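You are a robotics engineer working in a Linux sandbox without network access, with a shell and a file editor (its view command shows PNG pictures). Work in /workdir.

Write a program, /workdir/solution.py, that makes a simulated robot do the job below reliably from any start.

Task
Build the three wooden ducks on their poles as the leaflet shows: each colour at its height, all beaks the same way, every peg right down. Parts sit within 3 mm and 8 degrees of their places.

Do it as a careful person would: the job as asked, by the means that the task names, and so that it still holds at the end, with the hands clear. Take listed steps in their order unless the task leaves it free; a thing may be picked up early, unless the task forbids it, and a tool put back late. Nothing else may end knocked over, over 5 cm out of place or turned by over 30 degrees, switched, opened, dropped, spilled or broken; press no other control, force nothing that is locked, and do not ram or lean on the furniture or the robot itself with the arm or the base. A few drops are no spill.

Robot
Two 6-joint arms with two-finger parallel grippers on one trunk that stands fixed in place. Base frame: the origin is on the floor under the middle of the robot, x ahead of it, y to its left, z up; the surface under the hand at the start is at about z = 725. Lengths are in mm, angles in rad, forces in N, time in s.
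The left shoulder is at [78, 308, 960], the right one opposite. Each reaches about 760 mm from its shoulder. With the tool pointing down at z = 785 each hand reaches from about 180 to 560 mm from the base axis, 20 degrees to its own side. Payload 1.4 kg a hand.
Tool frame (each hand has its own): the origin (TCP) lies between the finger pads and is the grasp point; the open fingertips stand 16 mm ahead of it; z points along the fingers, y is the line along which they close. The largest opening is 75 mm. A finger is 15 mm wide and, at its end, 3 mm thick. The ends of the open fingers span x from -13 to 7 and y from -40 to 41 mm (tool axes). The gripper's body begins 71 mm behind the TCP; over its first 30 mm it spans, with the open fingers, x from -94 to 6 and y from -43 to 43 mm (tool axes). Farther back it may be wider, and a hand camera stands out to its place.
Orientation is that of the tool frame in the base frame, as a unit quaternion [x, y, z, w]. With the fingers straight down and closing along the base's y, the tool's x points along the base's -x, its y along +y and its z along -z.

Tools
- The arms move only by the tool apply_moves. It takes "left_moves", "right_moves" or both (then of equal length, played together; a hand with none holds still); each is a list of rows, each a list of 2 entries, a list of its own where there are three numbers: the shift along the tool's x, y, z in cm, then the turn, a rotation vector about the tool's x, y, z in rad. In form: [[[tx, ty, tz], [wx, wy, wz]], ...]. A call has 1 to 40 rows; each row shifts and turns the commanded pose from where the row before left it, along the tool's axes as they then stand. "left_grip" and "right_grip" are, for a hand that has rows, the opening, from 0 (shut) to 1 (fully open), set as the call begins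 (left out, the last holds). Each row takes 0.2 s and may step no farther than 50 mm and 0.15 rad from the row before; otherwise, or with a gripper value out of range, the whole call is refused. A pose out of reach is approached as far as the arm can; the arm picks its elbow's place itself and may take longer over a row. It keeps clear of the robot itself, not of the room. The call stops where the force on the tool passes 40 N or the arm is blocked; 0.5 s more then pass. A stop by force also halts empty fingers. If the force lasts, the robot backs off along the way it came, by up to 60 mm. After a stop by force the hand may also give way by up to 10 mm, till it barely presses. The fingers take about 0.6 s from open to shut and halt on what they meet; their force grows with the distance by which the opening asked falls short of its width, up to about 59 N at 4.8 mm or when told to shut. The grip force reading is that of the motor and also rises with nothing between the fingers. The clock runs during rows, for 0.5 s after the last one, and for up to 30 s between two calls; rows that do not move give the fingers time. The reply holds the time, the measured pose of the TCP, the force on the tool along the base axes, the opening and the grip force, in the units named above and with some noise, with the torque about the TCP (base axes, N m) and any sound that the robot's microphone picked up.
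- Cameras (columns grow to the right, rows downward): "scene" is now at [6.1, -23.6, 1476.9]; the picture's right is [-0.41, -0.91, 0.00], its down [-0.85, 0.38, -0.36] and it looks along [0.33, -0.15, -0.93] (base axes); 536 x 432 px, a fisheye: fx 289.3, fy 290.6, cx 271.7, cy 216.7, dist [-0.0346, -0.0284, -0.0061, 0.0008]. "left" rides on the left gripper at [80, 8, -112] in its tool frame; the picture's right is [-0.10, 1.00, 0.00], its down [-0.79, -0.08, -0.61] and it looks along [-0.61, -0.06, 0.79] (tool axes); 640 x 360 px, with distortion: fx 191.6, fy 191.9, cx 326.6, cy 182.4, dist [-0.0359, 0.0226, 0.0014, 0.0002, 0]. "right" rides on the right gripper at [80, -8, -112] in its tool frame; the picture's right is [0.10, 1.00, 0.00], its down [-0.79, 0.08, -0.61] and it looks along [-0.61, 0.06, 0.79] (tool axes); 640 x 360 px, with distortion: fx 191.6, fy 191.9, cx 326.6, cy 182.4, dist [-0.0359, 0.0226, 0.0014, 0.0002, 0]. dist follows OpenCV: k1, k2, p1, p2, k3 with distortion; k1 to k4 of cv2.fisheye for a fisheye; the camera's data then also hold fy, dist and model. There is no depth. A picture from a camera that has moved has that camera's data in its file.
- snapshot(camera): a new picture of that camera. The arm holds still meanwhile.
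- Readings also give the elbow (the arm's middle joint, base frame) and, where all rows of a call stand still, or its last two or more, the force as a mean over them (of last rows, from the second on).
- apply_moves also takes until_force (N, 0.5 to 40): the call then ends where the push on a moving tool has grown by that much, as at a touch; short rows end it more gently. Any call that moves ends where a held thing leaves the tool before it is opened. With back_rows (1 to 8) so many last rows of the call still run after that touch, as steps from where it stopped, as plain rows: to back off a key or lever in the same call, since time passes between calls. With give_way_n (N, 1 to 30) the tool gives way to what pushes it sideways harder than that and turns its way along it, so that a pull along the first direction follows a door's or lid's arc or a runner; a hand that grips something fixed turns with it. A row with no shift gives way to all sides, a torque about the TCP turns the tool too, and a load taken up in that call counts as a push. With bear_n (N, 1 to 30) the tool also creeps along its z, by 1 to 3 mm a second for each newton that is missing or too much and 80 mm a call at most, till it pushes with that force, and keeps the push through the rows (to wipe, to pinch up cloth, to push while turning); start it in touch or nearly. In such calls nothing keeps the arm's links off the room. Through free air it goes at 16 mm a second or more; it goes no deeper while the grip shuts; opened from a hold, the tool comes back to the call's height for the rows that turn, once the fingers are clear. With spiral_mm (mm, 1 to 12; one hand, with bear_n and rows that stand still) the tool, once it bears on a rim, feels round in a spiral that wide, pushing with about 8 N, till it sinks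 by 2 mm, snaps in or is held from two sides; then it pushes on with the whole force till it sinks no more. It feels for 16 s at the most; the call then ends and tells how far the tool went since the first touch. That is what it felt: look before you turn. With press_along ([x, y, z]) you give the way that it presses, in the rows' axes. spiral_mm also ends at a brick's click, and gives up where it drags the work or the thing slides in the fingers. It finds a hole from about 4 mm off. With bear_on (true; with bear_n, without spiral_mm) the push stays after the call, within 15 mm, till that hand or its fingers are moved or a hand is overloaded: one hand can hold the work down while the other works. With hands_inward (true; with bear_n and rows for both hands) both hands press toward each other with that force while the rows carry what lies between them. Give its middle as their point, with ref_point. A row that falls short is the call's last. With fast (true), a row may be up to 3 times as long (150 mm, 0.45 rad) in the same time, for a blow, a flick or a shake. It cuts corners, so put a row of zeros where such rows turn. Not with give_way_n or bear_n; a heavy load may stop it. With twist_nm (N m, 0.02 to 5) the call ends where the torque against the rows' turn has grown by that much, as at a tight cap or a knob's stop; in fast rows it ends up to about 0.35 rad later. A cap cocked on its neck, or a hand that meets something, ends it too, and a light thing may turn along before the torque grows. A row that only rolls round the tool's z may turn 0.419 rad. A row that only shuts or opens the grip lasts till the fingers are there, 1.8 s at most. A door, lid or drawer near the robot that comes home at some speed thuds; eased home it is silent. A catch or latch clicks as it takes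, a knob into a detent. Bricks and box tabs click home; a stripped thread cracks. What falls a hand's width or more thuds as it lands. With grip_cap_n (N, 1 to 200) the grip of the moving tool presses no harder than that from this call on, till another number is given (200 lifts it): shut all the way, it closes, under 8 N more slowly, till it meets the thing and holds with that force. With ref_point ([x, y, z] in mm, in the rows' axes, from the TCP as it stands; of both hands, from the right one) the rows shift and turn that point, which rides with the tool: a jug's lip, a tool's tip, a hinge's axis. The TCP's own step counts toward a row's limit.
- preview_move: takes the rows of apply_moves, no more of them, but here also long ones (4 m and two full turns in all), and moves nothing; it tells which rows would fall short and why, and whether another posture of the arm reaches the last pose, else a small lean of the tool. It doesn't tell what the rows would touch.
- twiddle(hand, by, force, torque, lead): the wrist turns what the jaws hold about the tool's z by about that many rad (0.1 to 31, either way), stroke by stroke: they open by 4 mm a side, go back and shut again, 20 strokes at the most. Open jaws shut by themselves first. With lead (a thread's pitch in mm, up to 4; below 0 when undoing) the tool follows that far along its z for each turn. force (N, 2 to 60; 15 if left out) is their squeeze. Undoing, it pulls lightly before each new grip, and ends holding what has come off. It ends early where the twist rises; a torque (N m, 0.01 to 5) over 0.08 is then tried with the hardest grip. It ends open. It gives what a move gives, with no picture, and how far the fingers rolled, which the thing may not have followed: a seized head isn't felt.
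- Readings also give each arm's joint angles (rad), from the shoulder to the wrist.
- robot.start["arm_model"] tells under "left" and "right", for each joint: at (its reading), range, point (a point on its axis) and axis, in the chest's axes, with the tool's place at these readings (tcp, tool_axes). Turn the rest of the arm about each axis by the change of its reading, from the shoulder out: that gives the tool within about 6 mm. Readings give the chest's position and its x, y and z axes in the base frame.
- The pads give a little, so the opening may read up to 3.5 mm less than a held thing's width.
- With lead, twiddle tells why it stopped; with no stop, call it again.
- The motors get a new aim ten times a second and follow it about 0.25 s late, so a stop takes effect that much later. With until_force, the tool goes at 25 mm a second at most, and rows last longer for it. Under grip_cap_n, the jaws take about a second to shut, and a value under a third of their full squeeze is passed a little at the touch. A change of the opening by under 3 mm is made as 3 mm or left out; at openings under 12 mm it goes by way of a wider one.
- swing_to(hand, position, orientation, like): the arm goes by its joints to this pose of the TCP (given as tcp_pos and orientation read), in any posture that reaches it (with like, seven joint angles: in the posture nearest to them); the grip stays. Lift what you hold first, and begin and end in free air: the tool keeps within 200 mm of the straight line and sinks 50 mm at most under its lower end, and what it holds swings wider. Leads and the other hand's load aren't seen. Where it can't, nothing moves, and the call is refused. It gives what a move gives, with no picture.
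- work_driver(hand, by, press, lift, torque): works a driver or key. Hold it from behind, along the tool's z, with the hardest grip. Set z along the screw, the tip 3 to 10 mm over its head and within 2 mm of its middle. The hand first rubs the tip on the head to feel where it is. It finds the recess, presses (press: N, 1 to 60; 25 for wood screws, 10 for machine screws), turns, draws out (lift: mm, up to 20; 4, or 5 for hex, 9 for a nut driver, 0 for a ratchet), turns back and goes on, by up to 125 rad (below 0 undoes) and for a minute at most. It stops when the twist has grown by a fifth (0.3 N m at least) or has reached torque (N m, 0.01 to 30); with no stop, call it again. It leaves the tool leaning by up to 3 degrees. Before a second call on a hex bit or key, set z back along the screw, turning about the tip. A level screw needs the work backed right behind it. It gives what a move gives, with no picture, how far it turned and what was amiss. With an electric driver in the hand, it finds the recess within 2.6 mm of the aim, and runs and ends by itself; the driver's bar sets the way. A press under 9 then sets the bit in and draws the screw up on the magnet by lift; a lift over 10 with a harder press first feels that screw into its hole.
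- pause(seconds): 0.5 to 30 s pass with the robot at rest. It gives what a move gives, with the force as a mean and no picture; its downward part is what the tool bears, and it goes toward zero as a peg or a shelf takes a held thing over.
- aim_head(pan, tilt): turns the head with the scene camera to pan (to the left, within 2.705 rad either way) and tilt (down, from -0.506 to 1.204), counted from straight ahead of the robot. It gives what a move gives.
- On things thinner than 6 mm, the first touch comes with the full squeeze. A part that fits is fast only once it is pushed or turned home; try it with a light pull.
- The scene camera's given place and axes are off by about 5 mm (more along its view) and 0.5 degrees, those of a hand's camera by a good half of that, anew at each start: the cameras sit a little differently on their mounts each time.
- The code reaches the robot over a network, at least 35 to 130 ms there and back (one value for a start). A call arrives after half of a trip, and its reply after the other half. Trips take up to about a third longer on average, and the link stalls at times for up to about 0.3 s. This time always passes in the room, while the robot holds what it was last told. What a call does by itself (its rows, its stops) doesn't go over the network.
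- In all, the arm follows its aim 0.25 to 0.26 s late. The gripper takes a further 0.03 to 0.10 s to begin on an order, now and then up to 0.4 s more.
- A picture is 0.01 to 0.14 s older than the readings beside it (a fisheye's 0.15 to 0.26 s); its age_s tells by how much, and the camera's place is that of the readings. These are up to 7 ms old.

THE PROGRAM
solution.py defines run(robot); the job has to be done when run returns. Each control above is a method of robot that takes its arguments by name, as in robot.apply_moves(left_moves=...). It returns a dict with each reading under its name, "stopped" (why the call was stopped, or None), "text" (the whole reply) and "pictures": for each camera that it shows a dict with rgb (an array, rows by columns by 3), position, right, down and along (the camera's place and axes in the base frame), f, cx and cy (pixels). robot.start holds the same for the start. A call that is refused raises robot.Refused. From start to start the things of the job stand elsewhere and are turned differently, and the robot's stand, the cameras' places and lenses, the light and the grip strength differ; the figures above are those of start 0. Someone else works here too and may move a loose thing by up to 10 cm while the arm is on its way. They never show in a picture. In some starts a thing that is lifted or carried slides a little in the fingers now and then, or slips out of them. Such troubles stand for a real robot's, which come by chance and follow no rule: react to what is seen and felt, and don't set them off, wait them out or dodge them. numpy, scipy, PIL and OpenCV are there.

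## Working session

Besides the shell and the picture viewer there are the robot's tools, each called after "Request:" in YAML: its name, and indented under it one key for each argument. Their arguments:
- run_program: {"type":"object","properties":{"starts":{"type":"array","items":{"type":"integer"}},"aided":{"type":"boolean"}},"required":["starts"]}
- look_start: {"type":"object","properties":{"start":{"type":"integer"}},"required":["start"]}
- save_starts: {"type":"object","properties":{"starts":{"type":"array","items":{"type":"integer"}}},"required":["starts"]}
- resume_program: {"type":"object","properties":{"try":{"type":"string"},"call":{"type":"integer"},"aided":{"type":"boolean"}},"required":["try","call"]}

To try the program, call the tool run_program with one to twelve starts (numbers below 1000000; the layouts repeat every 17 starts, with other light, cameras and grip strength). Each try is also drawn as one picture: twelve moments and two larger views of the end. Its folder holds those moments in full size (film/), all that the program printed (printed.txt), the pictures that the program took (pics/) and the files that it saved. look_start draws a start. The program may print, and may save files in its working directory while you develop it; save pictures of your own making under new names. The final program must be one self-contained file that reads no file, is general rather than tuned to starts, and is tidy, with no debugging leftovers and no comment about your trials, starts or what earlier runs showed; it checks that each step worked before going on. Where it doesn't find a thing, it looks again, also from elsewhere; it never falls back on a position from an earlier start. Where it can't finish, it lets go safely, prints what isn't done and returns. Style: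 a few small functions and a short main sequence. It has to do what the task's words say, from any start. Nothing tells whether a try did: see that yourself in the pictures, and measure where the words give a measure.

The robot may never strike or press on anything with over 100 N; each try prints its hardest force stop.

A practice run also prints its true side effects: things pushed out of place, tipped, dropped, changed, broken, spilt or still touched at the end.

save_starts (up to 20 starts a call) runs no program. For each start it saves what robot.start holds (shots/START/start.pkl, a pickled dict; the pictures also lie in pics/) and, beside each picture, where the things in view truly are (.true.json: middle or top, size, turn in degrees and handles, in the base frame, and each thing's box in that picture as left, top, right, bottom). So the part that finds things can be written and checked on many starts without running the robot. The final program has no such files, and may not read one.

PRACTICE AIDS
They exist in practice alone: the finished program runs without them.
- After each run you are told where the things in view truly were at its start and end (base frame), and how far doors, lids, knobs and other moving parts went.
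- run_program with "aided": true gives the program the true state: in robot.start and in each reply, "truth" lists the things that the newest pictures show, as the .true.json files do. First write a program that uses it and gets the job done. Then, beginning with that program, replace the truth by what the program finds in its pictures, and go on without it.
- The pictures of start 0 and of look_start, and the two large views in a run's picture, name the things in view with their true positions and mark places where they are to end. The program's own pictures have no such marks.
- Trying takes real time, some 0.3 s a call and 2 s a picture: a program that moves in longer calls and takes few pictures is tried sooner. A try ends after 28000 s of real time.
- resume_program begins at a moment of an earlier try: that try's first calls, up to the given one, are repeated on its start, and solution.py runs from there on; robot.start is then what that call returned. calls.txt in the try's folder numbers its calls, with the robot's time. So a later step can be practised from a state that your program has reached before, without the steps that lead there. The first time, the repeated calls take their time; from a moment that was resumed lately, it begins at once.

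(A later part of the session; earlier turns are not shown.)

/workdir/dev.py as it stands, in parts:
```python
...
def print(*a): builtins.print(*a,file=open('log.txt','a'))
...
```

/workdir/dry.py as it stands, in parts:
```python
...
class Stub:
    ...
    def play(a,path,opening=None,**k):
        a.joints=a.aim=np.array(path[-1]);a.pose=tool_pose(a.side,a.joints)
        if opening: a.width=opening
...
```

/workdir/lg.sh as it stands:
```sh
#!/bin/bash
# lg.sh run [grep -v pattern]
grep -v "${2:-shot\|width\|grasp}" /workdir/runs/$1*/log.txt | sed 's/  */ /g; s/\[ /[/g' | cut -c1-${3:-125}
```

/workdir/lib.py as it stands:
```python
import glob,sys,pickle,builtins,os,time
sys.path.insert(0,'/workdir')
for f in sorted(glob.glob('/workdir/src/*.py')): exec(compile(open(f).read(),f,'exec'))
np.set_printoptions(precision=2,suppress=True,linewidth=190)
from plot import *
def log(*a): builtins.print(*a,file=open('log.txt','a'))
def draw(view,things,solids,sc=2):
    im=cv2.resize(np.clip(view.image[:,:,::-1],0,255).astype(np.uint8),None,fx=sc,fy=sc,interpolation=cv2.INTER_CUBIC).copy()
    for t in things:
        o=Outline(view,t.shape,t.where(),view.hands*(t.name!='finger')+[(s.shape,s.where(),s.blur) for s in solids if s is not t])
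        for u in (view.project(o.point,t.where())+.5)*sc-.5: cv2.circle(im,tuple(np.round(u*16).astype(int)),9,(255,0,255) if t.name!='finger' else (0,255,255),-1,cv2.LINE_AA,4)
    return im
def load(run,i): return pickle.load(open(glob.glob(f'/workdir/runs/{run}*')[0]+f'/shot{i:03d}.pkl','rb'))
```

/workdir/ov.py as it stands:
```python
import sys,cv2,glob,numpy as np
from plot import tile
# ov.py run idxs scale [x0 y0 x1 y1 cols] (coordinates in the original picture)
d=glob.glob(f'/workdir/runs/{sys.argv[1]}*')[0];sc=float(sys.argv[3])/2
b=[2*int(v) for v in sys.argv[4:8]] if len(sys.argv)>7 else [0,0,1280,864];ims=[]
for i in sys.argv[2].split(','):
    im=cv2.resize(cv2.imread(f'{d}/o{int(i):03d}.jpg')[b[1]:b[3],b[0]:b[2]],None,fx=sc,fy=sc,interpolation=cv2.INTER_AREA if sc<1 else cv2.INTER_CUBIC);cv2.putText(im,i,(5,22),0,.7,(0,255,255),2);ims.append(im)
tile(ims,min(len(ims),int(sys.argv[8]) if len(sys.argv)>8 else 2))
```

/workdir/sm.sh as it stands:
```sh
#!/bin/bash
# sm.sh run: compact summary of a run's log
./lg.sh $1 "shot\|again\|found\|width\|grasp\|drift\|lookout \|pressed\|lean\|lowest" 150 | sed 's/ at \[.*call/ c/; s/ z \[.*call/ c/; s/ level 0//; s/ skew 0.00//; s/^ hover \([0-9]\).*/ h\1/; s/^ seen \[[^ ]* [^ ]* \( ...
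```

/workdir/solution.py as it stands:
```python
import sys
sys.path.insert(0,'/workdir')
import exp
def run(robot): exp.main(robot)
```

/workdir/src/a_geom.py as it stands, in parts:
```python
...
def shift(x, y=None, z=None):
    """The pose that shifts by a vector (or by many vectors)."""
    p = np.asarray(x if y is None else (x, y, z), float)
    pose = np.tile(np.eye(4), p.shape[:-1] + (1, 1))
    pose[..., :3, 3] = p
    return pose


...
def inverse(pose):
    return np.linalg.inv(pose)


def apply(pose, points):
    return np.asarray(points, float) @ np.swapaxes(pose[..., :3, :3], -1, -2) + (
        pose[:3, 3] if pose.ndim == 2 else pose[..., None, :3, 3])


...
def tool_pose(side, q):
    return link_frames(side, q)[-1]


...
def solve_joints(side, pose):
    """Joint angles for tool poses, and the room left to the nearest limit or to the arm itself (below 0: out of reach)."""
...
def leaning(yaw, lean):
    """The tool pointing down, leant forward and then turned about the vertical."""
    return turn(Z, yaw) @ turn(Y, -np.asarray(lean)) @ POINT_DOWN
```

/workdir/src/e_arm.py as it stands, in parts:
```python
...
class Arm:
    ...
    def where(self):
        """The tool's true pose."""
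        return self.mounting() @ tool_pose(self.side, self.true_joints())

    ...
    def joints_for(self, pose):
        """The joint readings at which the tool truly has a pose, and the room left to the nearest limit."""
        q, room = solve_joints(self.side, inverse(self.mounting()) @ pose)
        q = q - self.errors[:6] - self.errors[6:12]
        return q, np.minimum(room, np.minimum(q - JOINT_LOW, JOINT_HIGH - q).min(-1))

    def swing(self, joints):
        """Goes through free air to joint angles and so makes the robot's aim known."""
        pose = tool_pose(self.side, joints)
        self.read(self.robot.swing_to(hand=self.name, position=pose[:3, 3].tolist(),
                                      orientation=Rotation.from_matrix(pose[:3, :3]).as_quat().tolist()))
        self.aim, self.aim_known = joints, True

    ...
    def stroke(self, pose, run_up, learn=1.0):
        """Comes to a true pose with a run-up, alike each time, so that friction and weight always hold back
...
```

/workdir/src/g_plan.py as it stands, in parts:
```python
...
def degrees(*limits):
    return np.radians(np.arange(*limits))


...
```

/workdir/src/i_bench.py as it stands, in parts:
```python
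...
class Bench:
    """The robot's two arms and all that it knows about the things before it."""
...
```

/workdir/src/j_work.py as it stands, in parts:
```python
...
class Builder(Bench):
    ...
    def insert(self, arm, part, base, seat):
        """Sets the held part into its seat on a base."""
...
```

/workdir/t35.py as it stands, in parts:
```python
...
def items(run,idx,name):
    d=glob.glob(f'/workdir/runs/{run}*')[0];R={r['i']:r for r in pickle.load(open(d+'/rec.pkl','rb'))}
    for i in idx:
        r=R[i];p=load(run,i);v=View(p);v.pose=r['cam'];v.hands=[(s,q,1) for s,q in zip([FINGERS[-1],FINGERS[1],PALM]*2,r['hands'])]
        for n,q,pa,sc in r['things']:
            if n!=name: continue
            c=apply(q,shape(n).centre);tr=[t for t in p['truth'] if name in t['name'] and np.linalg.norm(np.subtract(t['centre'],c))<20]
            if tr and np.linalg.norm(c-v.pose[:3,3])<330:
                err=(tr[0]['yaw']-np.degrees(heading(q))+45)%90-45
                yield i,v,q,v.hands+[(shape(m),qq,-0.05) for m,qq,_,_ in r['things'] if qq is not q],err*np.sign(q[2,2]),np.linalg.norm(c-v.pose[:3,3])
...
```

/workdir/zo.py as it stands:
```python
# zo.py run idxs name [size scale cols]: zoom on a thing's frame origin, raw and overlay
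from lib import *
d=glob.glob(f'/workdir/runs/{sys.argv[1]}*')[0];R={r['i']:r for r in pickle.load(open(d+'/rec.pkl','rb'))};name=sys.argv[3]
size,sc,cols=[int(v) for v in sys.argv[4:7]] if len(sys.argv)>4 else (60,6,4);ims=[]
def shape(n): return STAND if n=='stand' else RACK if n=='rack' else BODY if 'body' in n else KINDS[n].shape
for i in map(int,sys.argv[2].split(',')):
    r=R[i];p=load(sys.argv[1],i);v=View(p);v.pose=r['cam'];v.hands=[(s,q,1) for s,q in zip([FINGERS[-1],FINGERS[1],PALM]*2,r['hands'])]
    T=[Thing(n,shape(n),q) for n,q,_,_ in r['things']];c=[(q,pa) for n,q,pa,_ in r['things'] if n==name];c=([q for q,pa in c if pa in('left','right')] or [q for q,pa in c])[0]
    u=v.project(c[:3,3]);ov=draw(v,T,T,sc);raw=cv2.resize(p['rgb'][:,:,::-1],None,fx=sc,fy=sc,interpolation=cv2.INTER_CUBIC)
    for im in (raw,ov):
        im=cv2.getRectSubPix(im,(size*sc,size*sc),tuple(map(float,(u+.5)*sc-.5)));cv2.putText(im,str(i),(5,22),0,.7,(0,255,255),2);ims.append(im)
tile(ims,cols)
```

```bash
cd /workdir && python3 ov.py 032_start8 136,137,152,153,154,155 1.0 0 0 640 360 2; python3 - <<'EOF'
from lib import *
for i in (152,154,156,157):
    p=load('032_start8',i)
    print(i,p['cam'],[(t['name'],t['centre'],t['yaw'],t['tilt']) for t in p['truth'] if 'blue' in t['name'] or 'middle' in t['name'] or 'neck' in t['name']])
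EOF
```

```text
152 left [('duck neck', [509.0, 102.0, 876.0], -179.0, 0), ('middle pole', [510.0, -112.0, 814.0], -90.0, 0), ('blue duck body', [510.0, -118.0, 880.0], -91.0, 0), ('duck neck', [513.0, -91.0, 919.0], 90.0, 0)]
154 left [('duck neck', [509.0, 102.0, 876.0], -179.0, 0), ('middle pole', [507.0, -113.0, 814.0], -90.0, 3), ('blue duck body', [504.0, -121.0, 881.0], -90.0, 2), ('duck neck', [504.0, -94.0, 907.0], 90.0, 2)]
156 right [('duck neck', [509.0, 102.0, 876.0], -179.0, 0), ('middle pole', [510.0, -112.0, 814.0], -90.0, 0), ('blue duck body', [445.0, -196.0, 942.0], -154.0, 6), ('duck neck', [471.0, -188.0, 969.0], 27.0, 10)]
157 right [('duck neck', [509.0, 102.0, 876.0], -179.0, 0), ('middle pole', [510.0, -112.0, 814.0], -90.0, 0), ('blue duck body', [537.0, -144.0, 934.0], -53.0, 3), ('duck neck', [523.0, -122.0, 962.0], 127.0, 5)]
```

View /workdir/v/a.png

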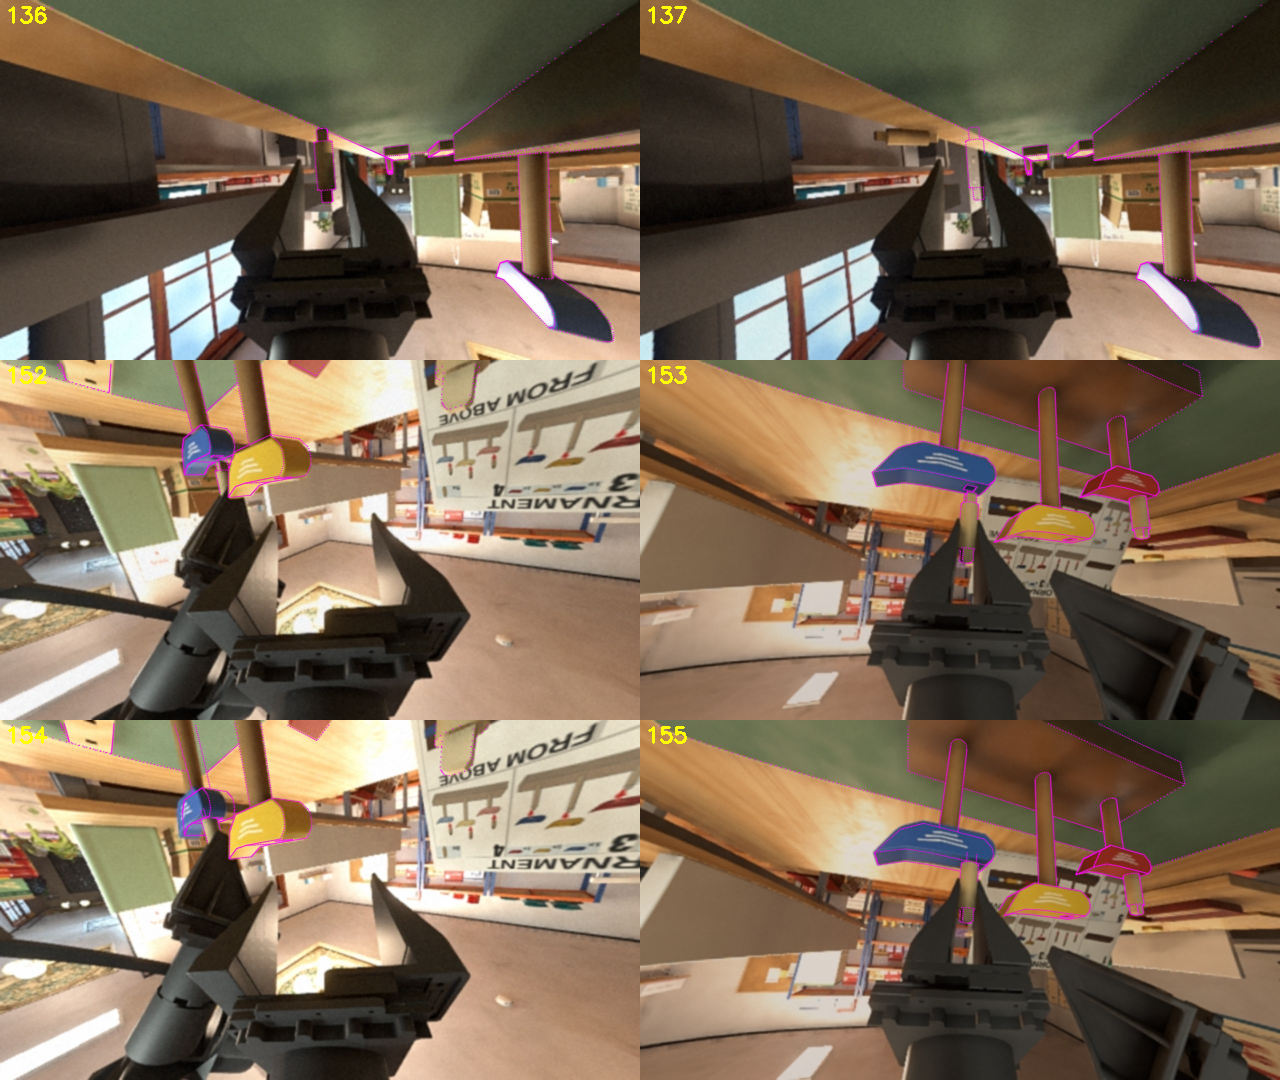

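```bash
cd /workdir && awk '/PICK neck right cost 0.2/,/no place/' runs/032_start3/log.txt | sed 's/  */ /g; s/\[ /[/g' | cut -c1-170 | tail -n +8| head -50;  ./sm.sh 032_start4 400;  ./sm.sh 032_start2 400 | grep -v "^P .*TEXT\|fell short"
```

```text
 shot 160 r [0. -0. 0.] felt 0.84 stand 0.88 neck 0.83 t 0.6
TO 3 cost 0.3 [558.12 2.57 862.95] z [0.72 -0. -0.69] call 358
 lookout [2.03 243.03 43.52] own [-138.91 -3.53 57.96]
 again short pole 0.68 -> 0.68
 shot 161 lr [2.7 5.3 -2.2] [-0.5 0.5 3.6] felt 0.98 stand 0.80 short po 0.68 red body 0.72 neck 0.83 t 1.9
 drift [-3.73 -1.87 -7.3 ]
 again short pole 0.66 -> 0.65
 shot 163 lr [-0. -0.2 0.1] [0.8 -2. 0.5] felt 0.98 stand 0.81 short po 0.66 red body 0.75 neck 0.75 t 1.3
 again short pole 0.66 -> 0.61
 shot 165 lr [-0. -0. 0.1] [0.3 -0.8 0.3] felt 0.98 stand 0.75 short po 0.66 red body 0.72 neck 0.69 t 1.6
 again neck 0.68 -> 0.68
 shot 167 lr [-0. -0.1 0. ] [-0.1 0.2 0. ] felt 0.98 stand 0.73 short po 0.68 red body 0.78 neck 0.68 t 1.7
 hover 2 [2.7 1.95 4.61] [0.35 0.77 0. ] [-0.33 0.09 0.23]
 lean [-5.69 -1.58 -8.16]
 again neck 0.67 -> 0.48
 shot 169 lr [0. -0.1 0. ] [0. 0.3 0.2] felt 0.98 stand 0.79 short po 0.72 red body 0.75 neck 0.67 t 1.8
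 seen [-1.62 0.21 -8.23] [3.98 2.16 -1.75]
 pressed [0.7 2.01 -10.19]
 again neck 0.55 -> 0.79
 shot 171 lr [-0. -0. 0.] [-0.3 0.7 -0.5] felt 0.97 stand 0.73 short po 0.72 red body 0.69 neck 0.79 t 1.4
 seat [4.53 -0.5 -10.13] [0.85 -0.66 0.83] [5.2 3.4 1.4]
 again neck 0.51 -> 0.70
 again short pole 0.62 -> 0.62
 shot 173 lr [-0. -0.1 0. ] [0.5 -0.7 0.9] felt 0.96 stand 0.75 short po 0.62 red body 0.79 neck 0.70 t 2.5
 again neck 0.57 -> 0.68
 shot 175 lr [0. -0.1 0. ] [0.8 -0.3 0.8] felt 0.95 stand 0.69 short po 0.78 red body 0.78 neck 0.68 t 1.9
MISHAP the neck has slid in the fingers, or its seat has moved call 387
MISHAP there is no place to lay the neck down call 389

P short pole right cost 0.4 c 38 TO 3 0.0 h0 s s -5.07 S-11.89 OK0.84
P middle pole right cost 0.1 c 71 TO 3 0.0 h1 s -5.07 S-10.68 OK0.72
P long pole right cost 0.2 c 105 TO 3 0.0 h1 s s s -0.4 h0 s s s -5.37 S-11.34 OK0.79
P red body right cost 3.6 level 1 c 150 TO 1 3.3
P red body right cost 0.3 c 173 TO 0 0.3 NO LOOKOUT h2 -8.2 S-10.39 OK0.86
P blue body right cost 3.1 level 1 c 200 TO 168 4.6
P blue body right cost 3.6 level 1 c 222 TO 46 3.2
P blue body right cost 1.4 c 244 TO 0 1.3 NO LOOKOUT h0 -10.11 S-11.17 OK0.90
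P yellow body right cost 3.0 level 1 c 271 TO 16 2.7
P yellow body left cost 0.2 c 295STOP apply_moves stopped in row 8 (left hand): the held thing left the tool the commanded pose is now the measured oneTEXT 305 stopped in row 8 (left hand): the held thing left the tool the commanded pose is now the measured one
  MISHAP the left arm did not get there: stopped in row 8 (left hand): the held thing left the tool the commanded pose is now the measured one call 305 LOST yellow body
P yellow body left cost 0.2 c 320 TO 0 0.1 h0 -11.34 S-11.4 OK0.86
P neck right cost 0.2 c 352 TO 0 0.3 h7 s s s -1.96 h7 s s -9.58
  MISHAP the neck or its seat is not where it should be call 403 TO 0 0.7 h7 s s s 1.52 h7 s s s 0. h7 s s s
  MISHAP the neck or its seat is not where it should be call 459 TO 0 0.5 h7 s s s 0.75 h7 s s s 0.47 h7 s s s 0.6 h7
  MISHAP the right arm did not get there: it fell short call 524 TO 0 0.3 h3 s s s -0.11 h3 -9.22 S-9.25 OK0.77
P neck right cost 0.7 c 568
  MISHAP the neck is not where it was call 577 LOST neck
P neck right cost 2.1 c 653 TO 3 0.7 h1 -7.66 S-8.86 OK0.86
P neck right cost 1.4 c 771
  MISHAP the neck is not where it was call 773 LOST neck
  MISHAP the neck cannot be brought to its place call 925
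  MISHAP the neck cannot be brought to its place call 926
  MISHAP the neck cannot be brought to its place call 927
  MISHAP the neck cannot be brought to its place call 928
  MISHAP the neck cannot be brought to its place call 929

 roll neck 15 1.42 -> 1.79
P short pole right cost 0.5 c 39 TO 3 0.1 h4 -3.69 S-9.87 OK0.83
P middle pole right cost 0.1 c 80 TO 3 0.0 h2 s s -4.51 S-11.55 OK0.78
P long pole right cost 0.2 c 116 TO 3 0.0 h4 s s s -4.98 S-10.95 OK0.48
  MISHAP the red body does not go in call 291 TO 0 0.5TEXT 296 left hand out of reach, approached as far as the arm can: row 23 (row 23: the arm would meet the other arm short by 26.0 mm and 0.052 rad)
  MISHAP the red body does not go in call 410 TO 0 0.6 h2 -6.23 S-6.88 S-5.79 h5 s -6.31 S-6.32 S-5.72 h1 -6.18 S-6.54 S-5.91 h7 s s s -1.81 h4 s s s -0.92 h2 -6.62 S-6.46 S-6.25
  MISHAP the red body does not go in call 524 TO 0 0.5 h4 -5.67 S-5.37 S-5.24 h6 s -5.3 S-5.01 S-4.79 h3 -5.21 S-5.17 S-5.1 h1 s -4.03 S-4.25 S-4.27 h2 s s s -0.1 h3 -5.52 S-5.16 S-5.
  MISHAP the red body does not go in call 644 TO 0 0.7 h0 -6.71 S-6.56 S-6.51 h2 -6.22 S-6.4 S-6.27 h1 -5.93 S-5.29 h7 s s s -4.03 S-3.57 S-3.5 h4 s s s -0.87 h4 s s s 6.69
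  MISHAP the red body does not go in call 751
```

```bash
cd /workdir && awk '/PICK red body/,/does not go in/' runs/032_start2/log.txt | sed 's/  */ /g; s/\[ /[/g' | grep -v "again\|stir" | cut -c1-150 | head -70
```

```text
PICK red body right cost 1.8 level 0 skew 0.26 at [21. 13.1 11.65] z [0.01 -0.01 -1. ] call 160
 shot 68 r [1.3 -1.1 0.4] felt 1.00 stand 0.55 red body 0.76 t 0.7
 shot 69 r [-1.1 1.4 0.5] felt 1.00 stand 0.43 red body 0.78 t 0.8
 shot 70 r [-0.3 0.2 -0.1] felt 1.00 stand 0.36 red body 0.63 t 1.2
 grasp miss [-0.06 0.7 0.69] [-0.02 0.31 -0.06]
 width 23.5 23.3
 shot 71 r [0.2 -0.3 -0. ] felt 1.00 stand 0.34 red body 0.57 t 1.2
TO 0 cost 0.6 [560.06 131.26 840.18] z [1. 0.05 0.02] call 171
TEXT 173 left hand out of reach, approached as far as the arm can: row 38 (row 38: the arm would meet the other arm; short by 12.0 mm and 0.0 rad)
MISHAP the left arm did not get there: it fell short call 173
TO 0 cost 0.5 [559.97 130.93 840. ] z [1. 0.05 0.02] call 175
TEXT 178 left hand out of reach, approached as far as the arm can: row 33 (row 33: the arm would meet the other arm; short by 22.0 mm and 0.017 rad)
MISHAP the left arm did not get there: it fell short call 178
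TO 0 cost 0.5 [559.97 130.93 840. ] z [1. 0.05 0.02] call 179
TEXT 182 left hand out of reach, approached as far as the arm can: row 35 (row 35: the arm would meet the other arm; short by 10.0 mm and 0.0 rad)
MISHAP the left arm did not get there: it fell short call 182
TO 0 cost 0.5 [559.97 130.93 840. ] z [1. 0.05 0.02] call 184
 lookout [-173.66 -200.84 85.44] own [-128.13 91.95 17.18]
 shot 72 lr [-1.3 -0.5 -1.9] [0.2 0.3 -2.2] felt 0.99 stand 0.62 short po 0.69 red body 0.57 t 1.5
 drift [-1.08 -1.35 -11.19]
 shot 74 lr [-0.1 -0.1 -0. ] [1.5 -2. 0.1] felt 0.99 stand 0.54 short po 0.63 red body 0.64 t 1.9
 shot 76 lr [-0. -0. 0.] [-0.3 0. -0. ] felt 0.96 stand 0.53 short po 0.73 red body 0.65 t 1.5
 hover 0 [0.19 1.15 5.24] [-0.31 0.52 0. ] [-0.34 -0.23 -0.49]
 lean [-0.64 1.1 0.3 ]
 shot 78 lr [-0.6 -0.1 1.6] [-1.4 1.1 -0.7] felt 0.99 stand 0.65 short po 0.93 red body 0.65 t 2.3
 seen [-0.56 1.32 -5.48] [0.7 1.83 -0.51]
 pressed [-0.04 1.78 -6.44]
 shot 80 lr [-0.2 -0. 0.2] [-0.6 0.2 -0.3] felt 0.98 stand 0.62 short po 0.82 red body 0.68 t 1.6
 seat [0.44 0.68 -5.53] [-0.47 0.56 -0.53] [0. 0.8 -1.2]
 pressed [1.21 1.45 -6.6 ]
 shot 82 lr [-0.2 -0. 0.1] [-0.3 -0.2 -0.3] felt 0.87 stand 0.57 short po 0.81 red body 0.66 t 1.6
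 seat [1.19 1.24 -5.59] [-1.52 -0.07 -1.17] [-0.8 -1.2 0.7]
 shot 84 lr [-0.1 0. 0. ] [1.4 -1.8 0.2] felt 0.80 stand 0.57 short po 0.98 red body 0.59 t 1.9
 hover 0 [0. 0.15 1.14] [-0.11 0.01 0. ] [-1.39 1.91 -0.61]
 lean [-1.44 -0.44 -6.16]
 shot 86 lr [-0.1 0. 0.1] [0.1 -0.3 0.3] felt 0.74 stand 0.49 short po 0.65 red body 0.61 t 2.2
 seen [-1.56 1.78 -5.26] [-1.08 5.05 -0.93]
 pressed [-0.37 2.69 -5.47]
 shot 88 lr [-0.6 -0. 1.7] [-2.5 1.9 -1.1] felt 0.98 stand 0.64 short po 0.63 red body 0.65 t 3.1
 seat [-3.77 3.93 -5.12] [-3.2 3.91 -0.41] [-0.6 0.3 0. ]
 shot 90 lr [-0.1 0. 0.1] [1. -1. 0.6] felt 0.97 stand 0.44 short po 0.85 red body 0.59 t 2.1
 shot 92 lr [-0.2 -0. -0. ] [0.8 -1. -0.2] felt 0.87 stand 0.58 short po 0.81 red body 0.61 t 1.2
 hover 2 [0.06 0.97 5.27] [-0.45 0.33 0. ] [-2.02 1.12 -0.07]
 lean [-1.83 -0.09 -5.55]
 shot 94 lr [-0.1 0. 0. ] [0.3 -0.4 0.4] felt 0.84 stand 0.59 short po 0.98 red body 0.62 t 1.8
 seen [-1.45 1.9 -4.94] [-0.82 4.86 -0.17]
 pressed [-0.38 3.36 -5.1 ]
 shot 96 lr [0. -0. 0.1] [-1.1 0.9 -1.4] felt 0.69 stand 0.55 short po 0.98 red body 0.70 t 1.0
 seat [-2.71 3.53 -5.09] [-2.29 3.51 0.19] [0.6 0.7 -0.2]
 pressed [-2.13 4.8 -6.42]
 shot 98 lr [-0.4 0. 1.2] [-0.7 -0.5 0.1] felt 0.98 stand 0.66 short po 0.97 red body 0.64 t 2.9
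 seat [-3.81 4.17 -4.47] [-3.81 3.19 0.28] [-0.2 0.3 0.5]
 hover 7 [-0.59 0.29 -1.57] [-0.44 0.48 0. ] [0.57 0.56 8.55]
 lean [-0.8 0.56 -2.31]
 shot 100 lr [0.6 -0.1 1.8] [0.9 0.4 -1.9] felt 0.97 stand 0.62 short po 0.76 red body 0.71 t 3.1
 seen [-2.18 1.58 -4.36] [0.93 2.43 11.73]
 pressed [-1.96 2.13 -4.83]
 shot 102 lr [-0.3 -0. 0. ] [-0.7 -0.2 -1.2] felt 0.97 stand 0.62 short po 0.72 red body 0.50 t 1.9
 seat [-3.31 2.67 -4. ] [0.32 3.11 9.91] [0.8 2.8 -3.8]
 pressed [-2.59 2.76 -5.23]
 shot 104 lr [-0.2 -0. 0.1] [-0.2 0.1 0.3] felt 0.93 stand 0.55 short po 0.62 red body 0.58 t 2.1
 seat [-3.5 2.44 -3.2 ] [-0.4 4.44 9.22] [-0.5 -0.8 -0.1]
 shot 106 lr [0. 0.1 -0.1] [2.9 -3.3 2.2] felt 0.83 stand 0.60 short po 0.68 red body 0.65 t 2.2
 shot 108 lr [0. -0. -0.] [-0.3 0.3 -0.1] felt 0.81 stand 0.65 short po 0.80 red body 0.68 t 1.2
 hover 3 [0.09 0.88 7.7 ] [-0.66 -0.05 0. ] [-0.21 -0.36 -9.08]
 lean [-0.68 0.26 -1.64]
 shot 110 lr [0. -0. 0.] [-0.7 1. 0.3] felt 0.72 stand 0.62 short po 0.85 red body 0.59 t 2.0
 seen [-0.09 1.6 -0.82] [0.45 0.94 -9.91]
 shot 112 lr [-0.1 -0.2 1.3] [0.9 -1.7 0.7] felt 0.98 stand 0.66 short po 0.75 red body 0.69 t 2.5
 shot 114 lr [0. -0. 0.1] [-0.3 0.1 -0.5] felt 0.97 stand 0.67 short po 0.95 red body 0.63 t 1.8
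```

```bash
cd /workdir && python3 zo.py 032_start2 80,81,76,77 "red body" 100 3 4; python3 - <<'EOF'
from lib import *
for i in (70,71,76,80,82):
    p=load('032_start2',i)
    print(i,p['cam'],[(t['name'],t['centre'],t['yaw'],t['tilt']) for t in p['truth'] if 'red' in t['name'] or 'short' in t['name']])
EOF
```

```text
70 right [('short pole', [560.0, 132.0, 799.0], -92.0, 0), ('red duck body', [382.0, 79.0, 736.0], 90.0, 90)]
71 right [('short pole', [560.0, 132.0, 799.0], -92.0, 0), ('red duck body', [382.0, 79.0, 739.0], 92.0, 106)]
76 left [('short pole', [560.0, 132.0, 799.0], -92.0, 0), ('red duck body', [559.0, 127.0, 867.0], -89.0, 1)]
80 left [('short pole', [559.0, 132.0, 799.0], -90.0, 0), ('red duck body', [559.0, 126.0, 856.0], -89.0, 1)]
82 left [('short pole', [560.0, 132.0, 799.0], -90.0, 0), ('red duck body', [561.0, 126.0, 856.0], -89.0, 0)]
```

View /workdir/v/a.png

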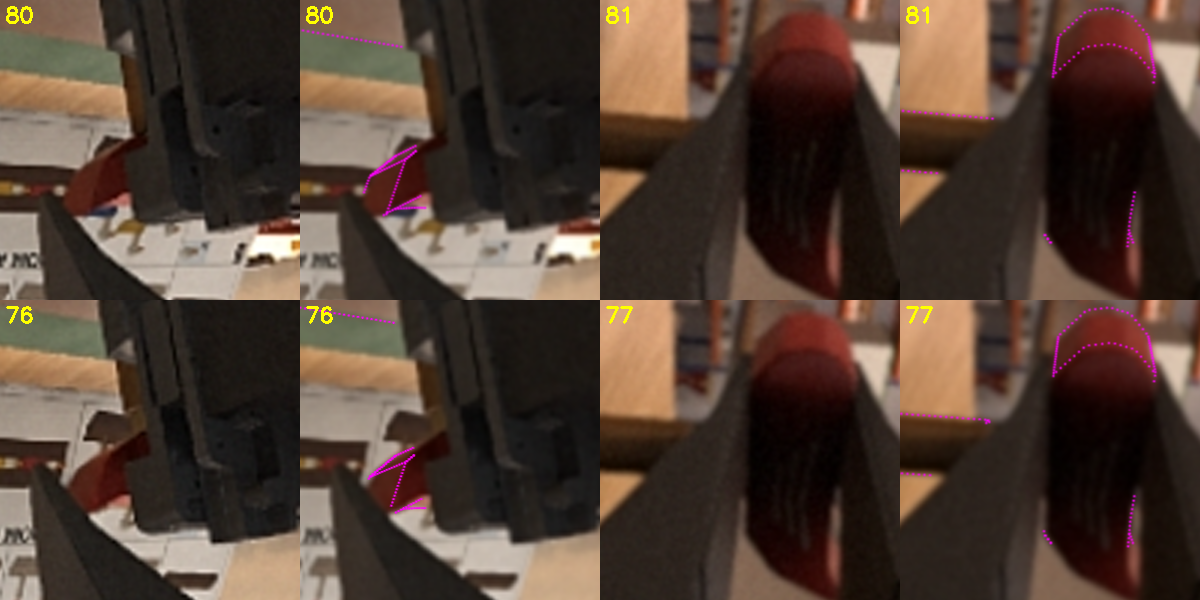

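```bash
cd /workdir && cat > bt.py <<'EOF'
# bt.py run first last : belief against truth for the held part and the things near it (in the stand's frame offset)
from lib import *
d=glob.glob(f'/workdir/runs/{sys.argv[1]}*')[0];R={r['i']:r for r in pickle.load(open(d+'/rec.pkl','rb'))}
def shape(n): return STAND if n=='stand' else RACK if n=='rack' else BODY if 'body' in n else KINDS[n].shape
S0=None
for i in range(int(sys.argv[2]),int(sys.argv[3])+1):
    if i not in R or (i+1 in R and R[i+1]['things'][0][1].tolist()==R[i]['things'][0][1].tolist()): continue
    r=R[i];tr=(load(sys.argv[1],i)['truth'] or [])+(load(sys.argv[1],i-1)['truth'] if i-1 in R and R[i-1]['things'][0][1].tolist()==r['things'][0][1].tolist() else [])
    if S0 is None:
        for k in range(i,-1,-1):
            c=[t['centre'] for t in load(sys.argv[1],k)['truth'] or [] if 'board' in t['name']]
            if c: S0=np.array([c[0][0],c[0][1],734]);break
    M=shift(S0)@inverse(r['felt']);held=[t for t in r['things'] if t[2] in('left','right')] or [t for t in r['things'] if t[0]==sys.argv[4]] if len(sys.argv)>4 else [t for t in r['things'] if t[2] in('left','right')]
    out=[]
    for n,q,pa,sc in r['things']:
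        if n in('rack','stand') or not any(np.linalg.norm((q-h[1])[:2,3])<30 for h in held): continue
        q=M@q;c=apply(q,shape(n).centre);m=[t for t in tr if t['name'].replace('duck ','')==n]
        if m:
            t=min(m,key=lambda t:np.linalg.norm(t['centre']-c));out.append('%s %s t%d e(%.0f %.0f %.0f) t%d s%.1f'%(n[:6],np.array(t['centre'],int),t['tilt'],*(c-t['centre']),np.degrees(np.arccos(min(abs(q[2,2]),1))),sc if sc is not None else -1))
    print(i,' | '.join(out))
EOF
python3 bt.py 032_start3 160 176; python3 bt.py 032_start4 150 215 | cut -c1-200
```

```text
160 neck [ 399 -352  753] t0 e(0 -0 1) t1 s0.8
162 short  [560 -18 799] t0 e(1 1 0) t0 s0.7 | red bo [560 -24 850] t0 e(1 1 1) t0 s0.7 | neck [556   4 921] t2 e(1 -0 0) t1 s0.8
164 short  [560 -18 799] t0 e(1 1 0) t0 s0.7 | red bo [560 -24 850] t0 e(1 1 1) t0 s0.8 | neck [563   4 895] t0 e(0 1 1) t1 s0.8
166 short  [560 -18 799] t0 e(0 1 0) t0 s0.7 | red bo [560 -24 850] t0 e(0 1 0) t0 s0.7 | neck [562   2 888] t1 e(0 0 0) t0 s0.7
168 short  [560 -18 799] t0 e(0 1 0) t0 s0.7 | red bo [560 -24 850] t0 e(0 1 0) t0 s0.8 | neck [563   4 890] t1 e(-0 1 0) t0 s0.7
170 short  [558 -18 799] t3 e(1 0 -0) t1 s0.7 | red bo [556 -25 851] t3 e(2 1 -1) t2 s0.7 | neck [555   1 878] t1 e(0 1 -0) t1 s0.7
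172 short  [559 -18 799] t1 e(1 2 0) t0 s0.7 | red bo [559 -23 851] t2 e(0 2 -1) t2 s0.7 | neck [559   4 876] t0 e(4 1 -1) t1 s0.8
174 short  [560 -18 799] t0 e(0 1 0) t0 s0.6 | red bo [559 -24 850] t0 e(2 1 0) t0 s0.8 | neck [559   3 894] t1 e(4 1 -1) t7 s0.7
176 short  [560 -18 799] t0 e(0 1 -0) t0 s0.8 | red bo [559 -24 850] t0 e(1 1 0) t0 s0.8 | neck [561   3 892] t8 e(-4 1 -1) t22 s0.7
150 
151 
152 
153 neck [ 631 -378  762] t0 e(-1 1 0) t0 s0.8
155 short  [610 -18 799] t0 e(0 1 0) t0 s0.5 | red bo [609 -24 850] t0 e(1 1 1) t0 s0.8 | neck [604   3 912] t0 e(1 0 -0) t0 s0.8
157 short  [610 -18 799] t0 e(0 1 0) t0 s0.5 | red bo [610 -25 851] t0 e(-0 2 -0) t0 s0.7 | neck [611   1 884] t1 e(0 1 1) t0 s0.8
159 short  [610 -17 799] t2 e(-0 0 0) t1 s0.5 | red bo [611 -20 852] t8 e(-2 -2 -1) t0 s0.4 | neck [614   4 884] t1 e(1 1 1) t1 s0.8
161 short  [610 -18 799] t0 e(-0 0 0) t0 s0.4 | red bo [609 -23 851] t3 e(0 1 1) t3 s0.8 | neck [612  -1 885] t1 e(0 1 1) t0 s0.7
163 short  [609 -17 799] t1 e(1 -0 0) t0 s0.5 | red bo [609 -21 851] t5 e(1 0 1) t5 s0.8 | neck [609   5 875] t2 e(1 1 0) t1 s0.7
165 short  [613 -16 799] t5 e(-3 -0 -0) t1 s0.2 | red bo [616 -19 852] t6 e(-6 -0 -0) t6 s0.2 | neck [616   8 875] t1 e(1 1 0) t2 s0.7
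166 neck [ 488 -106  891] t51 e(0 -0 -0) t49 s0.9
167 neck [521 -43 936] t14 e(1 1 1) t12 s0.7
169 short  [610 -18 799] t0 e(0 1 0) t0 s0.5 | red bo [610 -24 850] t0 e(1 1 0) t0 s0.9 | neck [601  -1 912] t3 e(1 1 -0) t1 s0.8
171 short  [610 -18 799] t0 e(0 1 0) t0 s0.4 | red bo [610 -24 850] t0 e(1 1 0) t0 s0.9 | neck [609   5 887] t2 e(-0 1 1) t0 s0.6
173 short  [609 -16 799] t3 e(0 0 -0) t2 s0.5 | red bo [610 -18 852] t10 e(0 -0 -2) t5 s0.4 | neck [615   6 884] t1 e(1 1 0) t1 s0.7
175 short  [609 -16 799] t3 e(-1 0 -0) t2 s0.5 | red bo [608 -18 852] t10 e(-1 -1 -2) t2 s0.3 | neck [615   6 884] t1 e(-0 1 0) t1 s0.7
177 short  [610 -16 799] t3 e(-0 0 -0) t2 s0.5 | red bo [610 -18 852] t10 e(-0 -2 -2) t2 s0.2 | neck [616   5 884] t2 e(1 1 0) t1 s0.7
178 neck [ 465 -107  874] t56 e(0 1 0) t55 s0.8
179 neck [572 -29 926] t8 e(1 1 0) t6 s0.8
181 short  [610 -19 799] t0 e(0 2 0) t0 s0.4 | red bo [609 -25 850] t0 e(1 2 0) t0 s0.8 | neck [606  -2 911] t1 e(1 2 -0) t0 s0.8
183 short  [610 -19 799] t0 e(0 2 0) t0 s0.4 | red bo [609 -25 850] t0 e(1 2 0) t0 s0.9 | neck [610   1 890] t1 e(1 1 -0) t0 s0.7
185 short  [608 -17 799] t3 e(1 1 -0) t2 s0.4 | red bo [607 -20 852] t9 e(0 2 0) t9 s0.8 | neck [616   6 884] t1 e(1 1 0) t2 s0.8
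187 short  [609 -18 799] t1 e(1 1 0) t1 s0.5 | red bo [609 -21 852] t9 e(1 1 0) t8 s0.8 | neck [617   4 884] t1 e(1 1 0) t2 s0.8
189 short  [608 -18 799] t2 e(1 1 -0) t1 s0.3 | red bo [608 -22 852] t8 e(-0 1 0) t8 s0.8 | neck [615   3 884] t1 e(1 1 0) t1 s0.8
191 short  [609 -19 799] t0 e(1 2 0) t0 s0.5 | red bo [609 -25 850] t0 e(1 2 0) t0 s0.8 | neck [610  -3 916] t1 e(1 1 -0) t0 s0.8
193 short  [609 -19 799] t0 e(1 1 0) t0 s0.4 | red bo [609 -25 850] t0 e(1 2 0) t0 s0.7 | neck [613   3 895] t1 e(1 1 -1) t0 s0.7
195 short  [609 -19 799] t0 e(1 1 0) t0 s0.3 | red bo [609 -25 850] t0 e(1 2 0) t0 s0.7 | neck [610   2 886] t1 e(1 1 -1) t0 s0.6
197 short  [609 -19 799] t0 e(1 1 0) t0 s0.4 | red bo [609 -25 850] t0 e(1 1 0) t0 s0.7 | neck [611   3 894] t1 e(1 1 -1) t0 s0.7
199 short  [611 -19 799] t2 e(-0 1 0) t0 s0.4 | red bo [612 -24 852] t5 e(0 2 -0) t4 s0.7 | neck [610   5 885] t1 e(0 1 -0) t0 s0.6
201 short  [610 -19 799] t0 e(0 1 0) t0 s0.4 | red bo [610 -25 850] t0 e(-0 2 0) t0 s0.7 | neck [613   0 890] t0 e(1 1 0) t0 s0.7
203 short  [610 -19 799] t0 e(-0 2 0) t0 s0.4 | red bo [610 -25 850] t0 e(-0 2 0) t0 s0.7 | neck [613   3 891] t0 e(-0 1 -0) t0 s0.7
205 short  [608 -20 799] t3 e(-0 2 0) t2 s0.3 | red bo [605 -26 851] t2 e(0 2 -0) t5 s0.6 | neck [606   0 877] t2 e(-0 1 -0) t1 s0.7
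207 short  [609 -19 799] t1 e(-1 1 -0) t0 s0.5 | red bo [608 -25 851] t1 e(-1 1 -1) t4 s0.6 | neck [608   1 877] t2 e(-0 1 -0) t0 s0.7
209 
210 
211 
212 
213 
214 
215 
```

```bash
cd /workdir && awk '/PICK neck right cost 0.2/,/PICK neck right cost 0.7/' runs/032_start4/log.txt | sed 's/  */ /g; s/\[ /[/g' | grep -v "again\|shot" | cut -c1-150 | head -70; grep -h "hover" runs/032*/log.txt runs/030*/log.txt | awk '{print $2}' | sort | uniq -c
```

```text
PICK neck right cost 0.2 level 0 skew 0.00 at [-1.48 5.53 26.73] z [0.5 -0.49 -0.71] call 352
 grasp miss [1.62 -0.46 0.91] [-0.17 0.24 0.01]
 width 12.5 14
TO 0 cost 0.3 [603.16 7.84 863.04] z [0.68 0.16 -0.71] call 363
 lookout [-21.58 209.71 30.54] own [-135.08 -41.42 61.99]
 drift [-4.14 -2.09 -8.35]
 hover 7 [4.35 2.71 -0.05] [4.37 2.72 0. ] [-0.85 -0.33 0.59]
 lean [1.78 2.07 0.31]
 stir [4.56 0.55 0.77]
 stir [4.72 1.51 0.52]
 stir [5.77 1.84 0.07]
 seen [5.54 1.07 -1.96] [-2.61 -0.99 1.2 ]
 hover 7 [3.21 3.45 0.32] [3.05 3.37 0. ] [-1. -2.02 -0.38]
 lean [3.42 4.46 -0.92]
 stir [5.54 5.5 -1.12]
 stir [1.47 0.45 -8.45]
 seen [0.86 -0.04 -9.58] [-2.52 -3.45 -0.29]
 pressed [4.57 1.88 -9.89]
MISHAP the neck or its seat is not where it should be call 403
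TO 0 cost 0.7 [603.9 8.55 862.65] z [0.66 0.16 -0.74] call 410
 lookout [-35.18 215.38 36.14] own [-135.97 -39.09 65.7 ]
 drift [-4. -1.99 -7.96]
 hover 7 [5.86 1.91 0.17] [5.77 1.87 0. ] [-1.06 -0.64 -0.96]
 lean [3.9 1.62 -0.22]
 stir [6.18 1.01 -0.38]
 stir [6.66 3.34 -0.59]
 stir [6.14 5.06 -1.07]
 seen [5.9 -1.33 1.52] [-3.84 -6.15 -0.36]
 hover 7 [7.1 2.19 0.19] [7. 2.14 0. ] [-1.51 -0.85 -0.66]
 lean [6.7 3.44 -0.2 ]
 stir [4.2 1.88 0.36]
 stir [8.74 3.73 -0.38]
 stir [6.71 4.54 -0.16]
 seen [8.58 0.28 0. ] [0.28 -3.08 -0.5 ]
 hover 7 [6.14 2.71 -0.05] [6.16 2.72 0. ] [-1.18 -0.71 -0.46]
 lean [4.8 3.64 -0.7 ]
 stir [7.45 4.52 -0.71]
 stir [8.4 4.45 -0.29]
 stir [8.09 3.97 -0.33]
MISHAP the neck or its seat is not where it should be call 459
TO 0 cost 0.5 [603.89 8.09 862.44] z [0.67 0.15 -0.72] call 466
 lookout [-22.75 204.3 47.16] own [-136.5 -37.95 63.81]
 drift [-4.13 -2.04 -8.25]
 hover 7 [6.52 4.26 -1.13] [7.08 4.54 0. ] [-1.49 -0.89 0.02]
 lean [5.97 5.34 -1.88]
 stir [7.58 2.68 -1.38]
 stir [7.4 4.16 -1.06]
 stir [7.79 3.4 -0.99]
 seen [10.15 -1.16 0.75] [-2.28 -10.26 -0.34]
 hover 7 [5.36 2.43 -0.24] [5.48 2.49 0. ] [-1.27 -0.75 -0.39]
 lean [5.19 3.22 -0.9 ]
 stir [6.81 3.32 -0.98]
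 stir [6.35 2.84 -0.64]
 stir [7.97 3.63 -1.34]
 seen [8.82 -1.72 0.47] [-4.48 -9.44 -1.11]
 hover 7 [6.34 2.6 0.2 ] [6.24 2.55 0. ] [-1.72 -1.05 -0.55]
 lean [4.05 2.57 -0.54]
 stir [7. 1.7 -0.38]
 stir [4.7 2.01 -0.47]
 stir [5.69 2.05 -0.48]
 seen [8.31 -1.87 0.6 ] [-1.62 -9.03 0.31]
 hover 7 [6.18 2.91 -0.08] [6.22 2.93 0. ] [-1.96 -0.93 8.48]
MISHAP the right arm did not get there: it fell short call 524
TO 0 cost 0.3 [603.69 7.84 862.3 ] z [0.69 0.15 -0.71] call 527
 lookout [-53.39 210.62 40.22] own [-137.57 -38.38 61.44]
 drift [-4.15 -2.03 -8.42]
 hover 3 [3.14 2.16 7.55] [-0.58 0.33 0. ] [-0.34 -0.43 -0.64]
 lean [-1. 2.04 -1.56]
 stir [3.21 3.05 0.33]
 stir [3.82 1.9 -0.62]
     19 0
     17 1
     26 2
     18 3
     15 4
      5 5
      4 6
     16 7
```

```bash
cd /workdir && python3 - <<'EOF'
from lib import *
R={r['i']:r for r in pickle.load(open('runs/032_start4/rec.pkl','rb'))}
for i in (155,157,159,171,173,183,185,193,195,197):
    p=load('032_start4',i);rd=p['read'];T=shift(rd['right_tcp_pos']);T[:3,:3]=Rotation.from_quat(rd['right_orientation']).as_matrix()
    q,room=solve_joints(-1,T);print(i,p['cam'],q,'%.2f'%room,rd['right_ft_force'],rd['right_tcp_pos'])
print(R[157]['errors'][:6], R[157]['errors'][12:])
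EOF
grep -n "fell short" -B3 runs/032_start4/log.txt | cut -c1-200;  sed -n 520,526p runs/032_start4/calls.txt
```

```text
155 right [0.57 0.91 0.89 0.55 1.83 0.25] 0.27 [-6.2, -3.1, -1.2] [599.3, 9.7, 932.3]
157 right [0.57 0.95 0.92 0.48 1.84 0.26] 0.29 [-7.5, -4.4, -0.7] [604.3, 11.4, 904.8]
159 right [0.57 0.94 0.95 0.43 1.85 0.27] 0.32 [4.6, 2.8, 2.7] [608.4, 12.4, 904.5]
171 right [0.58 0.98 0.83 0.56 1.84 0.26] 0.22 [-5.8, -4.5, -0.9] [602.3, 15.5, 907.8]
173 right [0.58 0.96 0.91 0.45 1.84 0.26] 0.29 [-4.5, -3.8, 1.8] [607.8, 15.6, 903.4]
183 right [0.57 0.96 0.87 0.53 1.84 0.27] 0.26 [2.1, 0.7, 1.1] [603.8, 11.6, 910.6]
185 right [0.57 0.96 0.91 0.45 1.85 0.27] 0.29 [6.7, 5.0, 4.2] [609.6, 14.0, 904.2]
193 right [0.57 0.98 0.81 0.57 1.84 0.26] 0.20 [-2.2, -1.7, 0.2] [606.8, 13.7, 915.2]
195 right [0.58 0.96 0.87 0.53 1.84 0.26] 0.25 [-3.0, -2.5, -0.7] [603.1, 12.2, 906.4]
197 right [0.58 0.95 0.88 0.52 1.84 0.27] 0.26 [0.7, -0.1, 1.0] [604.6, 13.4, 914.1]
[ 0.    0.01  0.01  0.04 -0.05 -0.01] [ 3.61  4.28 -0.03 -0.   -0.02 -0.02]
420-    shot 188 lr [ 0.  -0.1 -0.1] [ 0.  -0.1 -0.4] felt 0.99 stand 0.84 short po 0.31 red body 0.76 neck 0.76 t 2.6
421-    seen [ 8.31 -1.87  0.6 ] [-1.62 -9.03  0.31]
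422-  hover 7 [ 6.18  2.91 -0.08] [6.22 2.93 0.  ] [-1.96 -0.93  8.48]
423:MISHAP the right arm did not get there: it fell short call 524
520 1279.7 s apply_moves
521 1283.2 s apply_moves
522 1286.8 s apply_moves
523 1290.3 s apply_moves
524 1292.1 s apply_moves
525 1293.1 s pause
526 1293.9 s swing_to
```

```bash
cd /workdir && ls runs/032_start4 | grep -v "shot\|^o[0-9]"; ls -la runs/032_start4/*.json* runs/032_start4/*.txt 2>/dev/null; du -sh runs; df -h /workdir | tail -1; sed -n 362,392p runs/032_start4/calls.txt | tr '\n' ';'
```

```text
calls.txt
film
film.png
log.txt
pics
printed.txt
rec.pkl
solution.py
-rw-r--r-- 1 agent agent 21455 Jan  1  1970 runs/032_start4/calls.txt
-rw-r--r-- 1 agent agent 38353 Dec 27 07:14 runs/032_start4/log.txt
-rw-r--r-- 1 agent agent   869 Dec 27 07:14 runs/032_start4/printed.txt
5.4G	runs
/dev/vda        252G  7.0G   75G   9% /
362 833.0 s snapshot;363 835.8 s apply_moves;364 841.5 s apply_moves;365 846.8 s apply_moves;366 846.8 s snapshot;367 846.9 s snapshot;368 852.8 s apply_moves;369 852.8 s snapshot;370 852.9 s snapshot;371 858.3 s apply_moves;372 861.9 s apply_moves;373 865.4 s apply_moves;374 869.0 s apply_moves;375 872.5 s apply_moves;376 876.1 s apply_moves;377 879.6 s apply_moves;378 883.2 s apply_moves;379 884.9 s apply_moves;380 887.7 s apply_moves;381 890.4 s apply_moves;382 893.2 s apply_moves;383 893.2 s snapshot;384 893.3 s snapshot;385 899.4 s apply_moves;386 899.4 s snapshot;387 899.4 s snapshot;388 905.0 s apply_moves;389 908.5 s apply_moves;390 912.0 s apply_moves;391 915.6 s apply_moves;392 919.1 s apply_moves;
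```

```bash
cd /workdir && cat > exp3.py <<'EOF'
import lib
from lib import *
def main(robot):
    b=Bench(robot);L,R=b.arms
    for a in b.arms: a.swing(a.joints);a.play([a.parking])
    R.play([solve_joints(-1,shift(450,-200,1000)@leaning(0,.5))[0]])
    for q in ([0.57,0.96,0.88,0.52,1.84,0.26],[0.57,0.85,1.1,0.41,1.84,0.26],[0.57,0.6,1.5,0.26,1.84,0.26]):
        T=tool_pose(-1,np.array(q));R.play([solve_joints(-1,shift(0,0,28)@T)[0]]*2);R.sag,R.sway=np.zeros(6),None
        give,drift=R.give(T[:3,3]-25*Z);slant,run_up=drift/-drift[2],give*14/drift[2];log(T[:3,3],'drift',drift,'run_up',run_up*1000)
        for k in range(7):
            G=shift(-(12 if k==0 else 3.5)*slant)@T;R.stroke(G,run_up,1 if k==0 else .6 if k<3 else .35)
            log(k,(R.where()-G)[:3,3],((R.joints-R.joints_for(G)[0])*1000).round(),'sag',(R.sag*1000).round(),R.force)
EOF
cat > s3.py <<'EOF'
import sys
sys.path.insert(0,'/workdir')
import exp3
def run(robot): exp3.main(robot)
EOF
cp s3.py solution.py
```

```text
(no output)
```

Request:
run_program:
  starts: [4]

```text
start 4: the program ran to its end; ended at 89 s after 29 calls; force stops 0; side effects: none; picture: runs/034_start4/film.png
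truly, at the start (base frame, mm): short pole middle [500.0, -395.0, 783.0], turned -90.0 degrees; red duck body middle [440.0, 196.0, 746.0], turned -179.0 degrees; duck neck middle [627.0, -285.0, 762.0], turned 23.0 degrees; duck head middle [576.0, 307.0, 739.0], turned 118.0 degrees; long pole middle [500.0, -455.0, 813.0], turned -90.0 degrees; yellow duck body middle [564.0, 87.0, 750.0], turned 68.0 degrees; duck neck middle [629.0, -378.0, 762.0], turned 32.0 degrees; duck head middle [495.0, 280.0, 743.0], turned -97.0 degrees; middle pole middle [500.0, -335.0, 798.0], turned -90.0 degrees; blue duck body middle [493.0, -117.0, 750.0], turned 106.0 degrees; duck neck middle [517.0, -510.0, 762.0], turned 61.0 degrees; duck head middle [632.0, 281.0, 743.0], turned -16.0 degrees; duck kit board middle [600.0, -115.0, 736.0], turned -90.0 degrees; walnut stand middle [610.0, -115.0, 749.0], turned -90.0 degrees
truly, at the end (base frame, mm): short pole middle [500.0, -395.0, 783.0], turned -90.0 degrees; red duck body middle [440.0, 196.0, 746.0], turned -179.0 degrees; duck neck middle [627.0, -285.0, 762.0], turned 23.0 degrees; duck head middle [576.0, 307.0, 739.0], turned 118.0 degrees; long pole middle [500.0, -455.0, 813.0], turned -90.0 degrees; yellow duck body middle [564.0, 87.0, 750.0], turned 68.0 degrees; duck neck middle [629.0, -378.0, 762.0], turned 32.0 degrees; duck head middle [495.0, 280.0, 743.0], turned -97.0 degrees; middle pole middle [500.0, -335.0, 798.0], turned -90.0 degrees; blue duck body middle [493.0, -117.0, 750.0], turned 106.0 degrees; duck head middle [632.0, 281.0, 743.0], turned -16.0 degrees; walnut stand middle [610.0, -115.0, 749.0], turned -90.0 degrees; duck kit board middle [600.0, -115.0, 736.0], turned -90.0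 degrees; wooden ducks leaflet middle [899.0, 104.0, 858.0], turned -99.0 degrees
```

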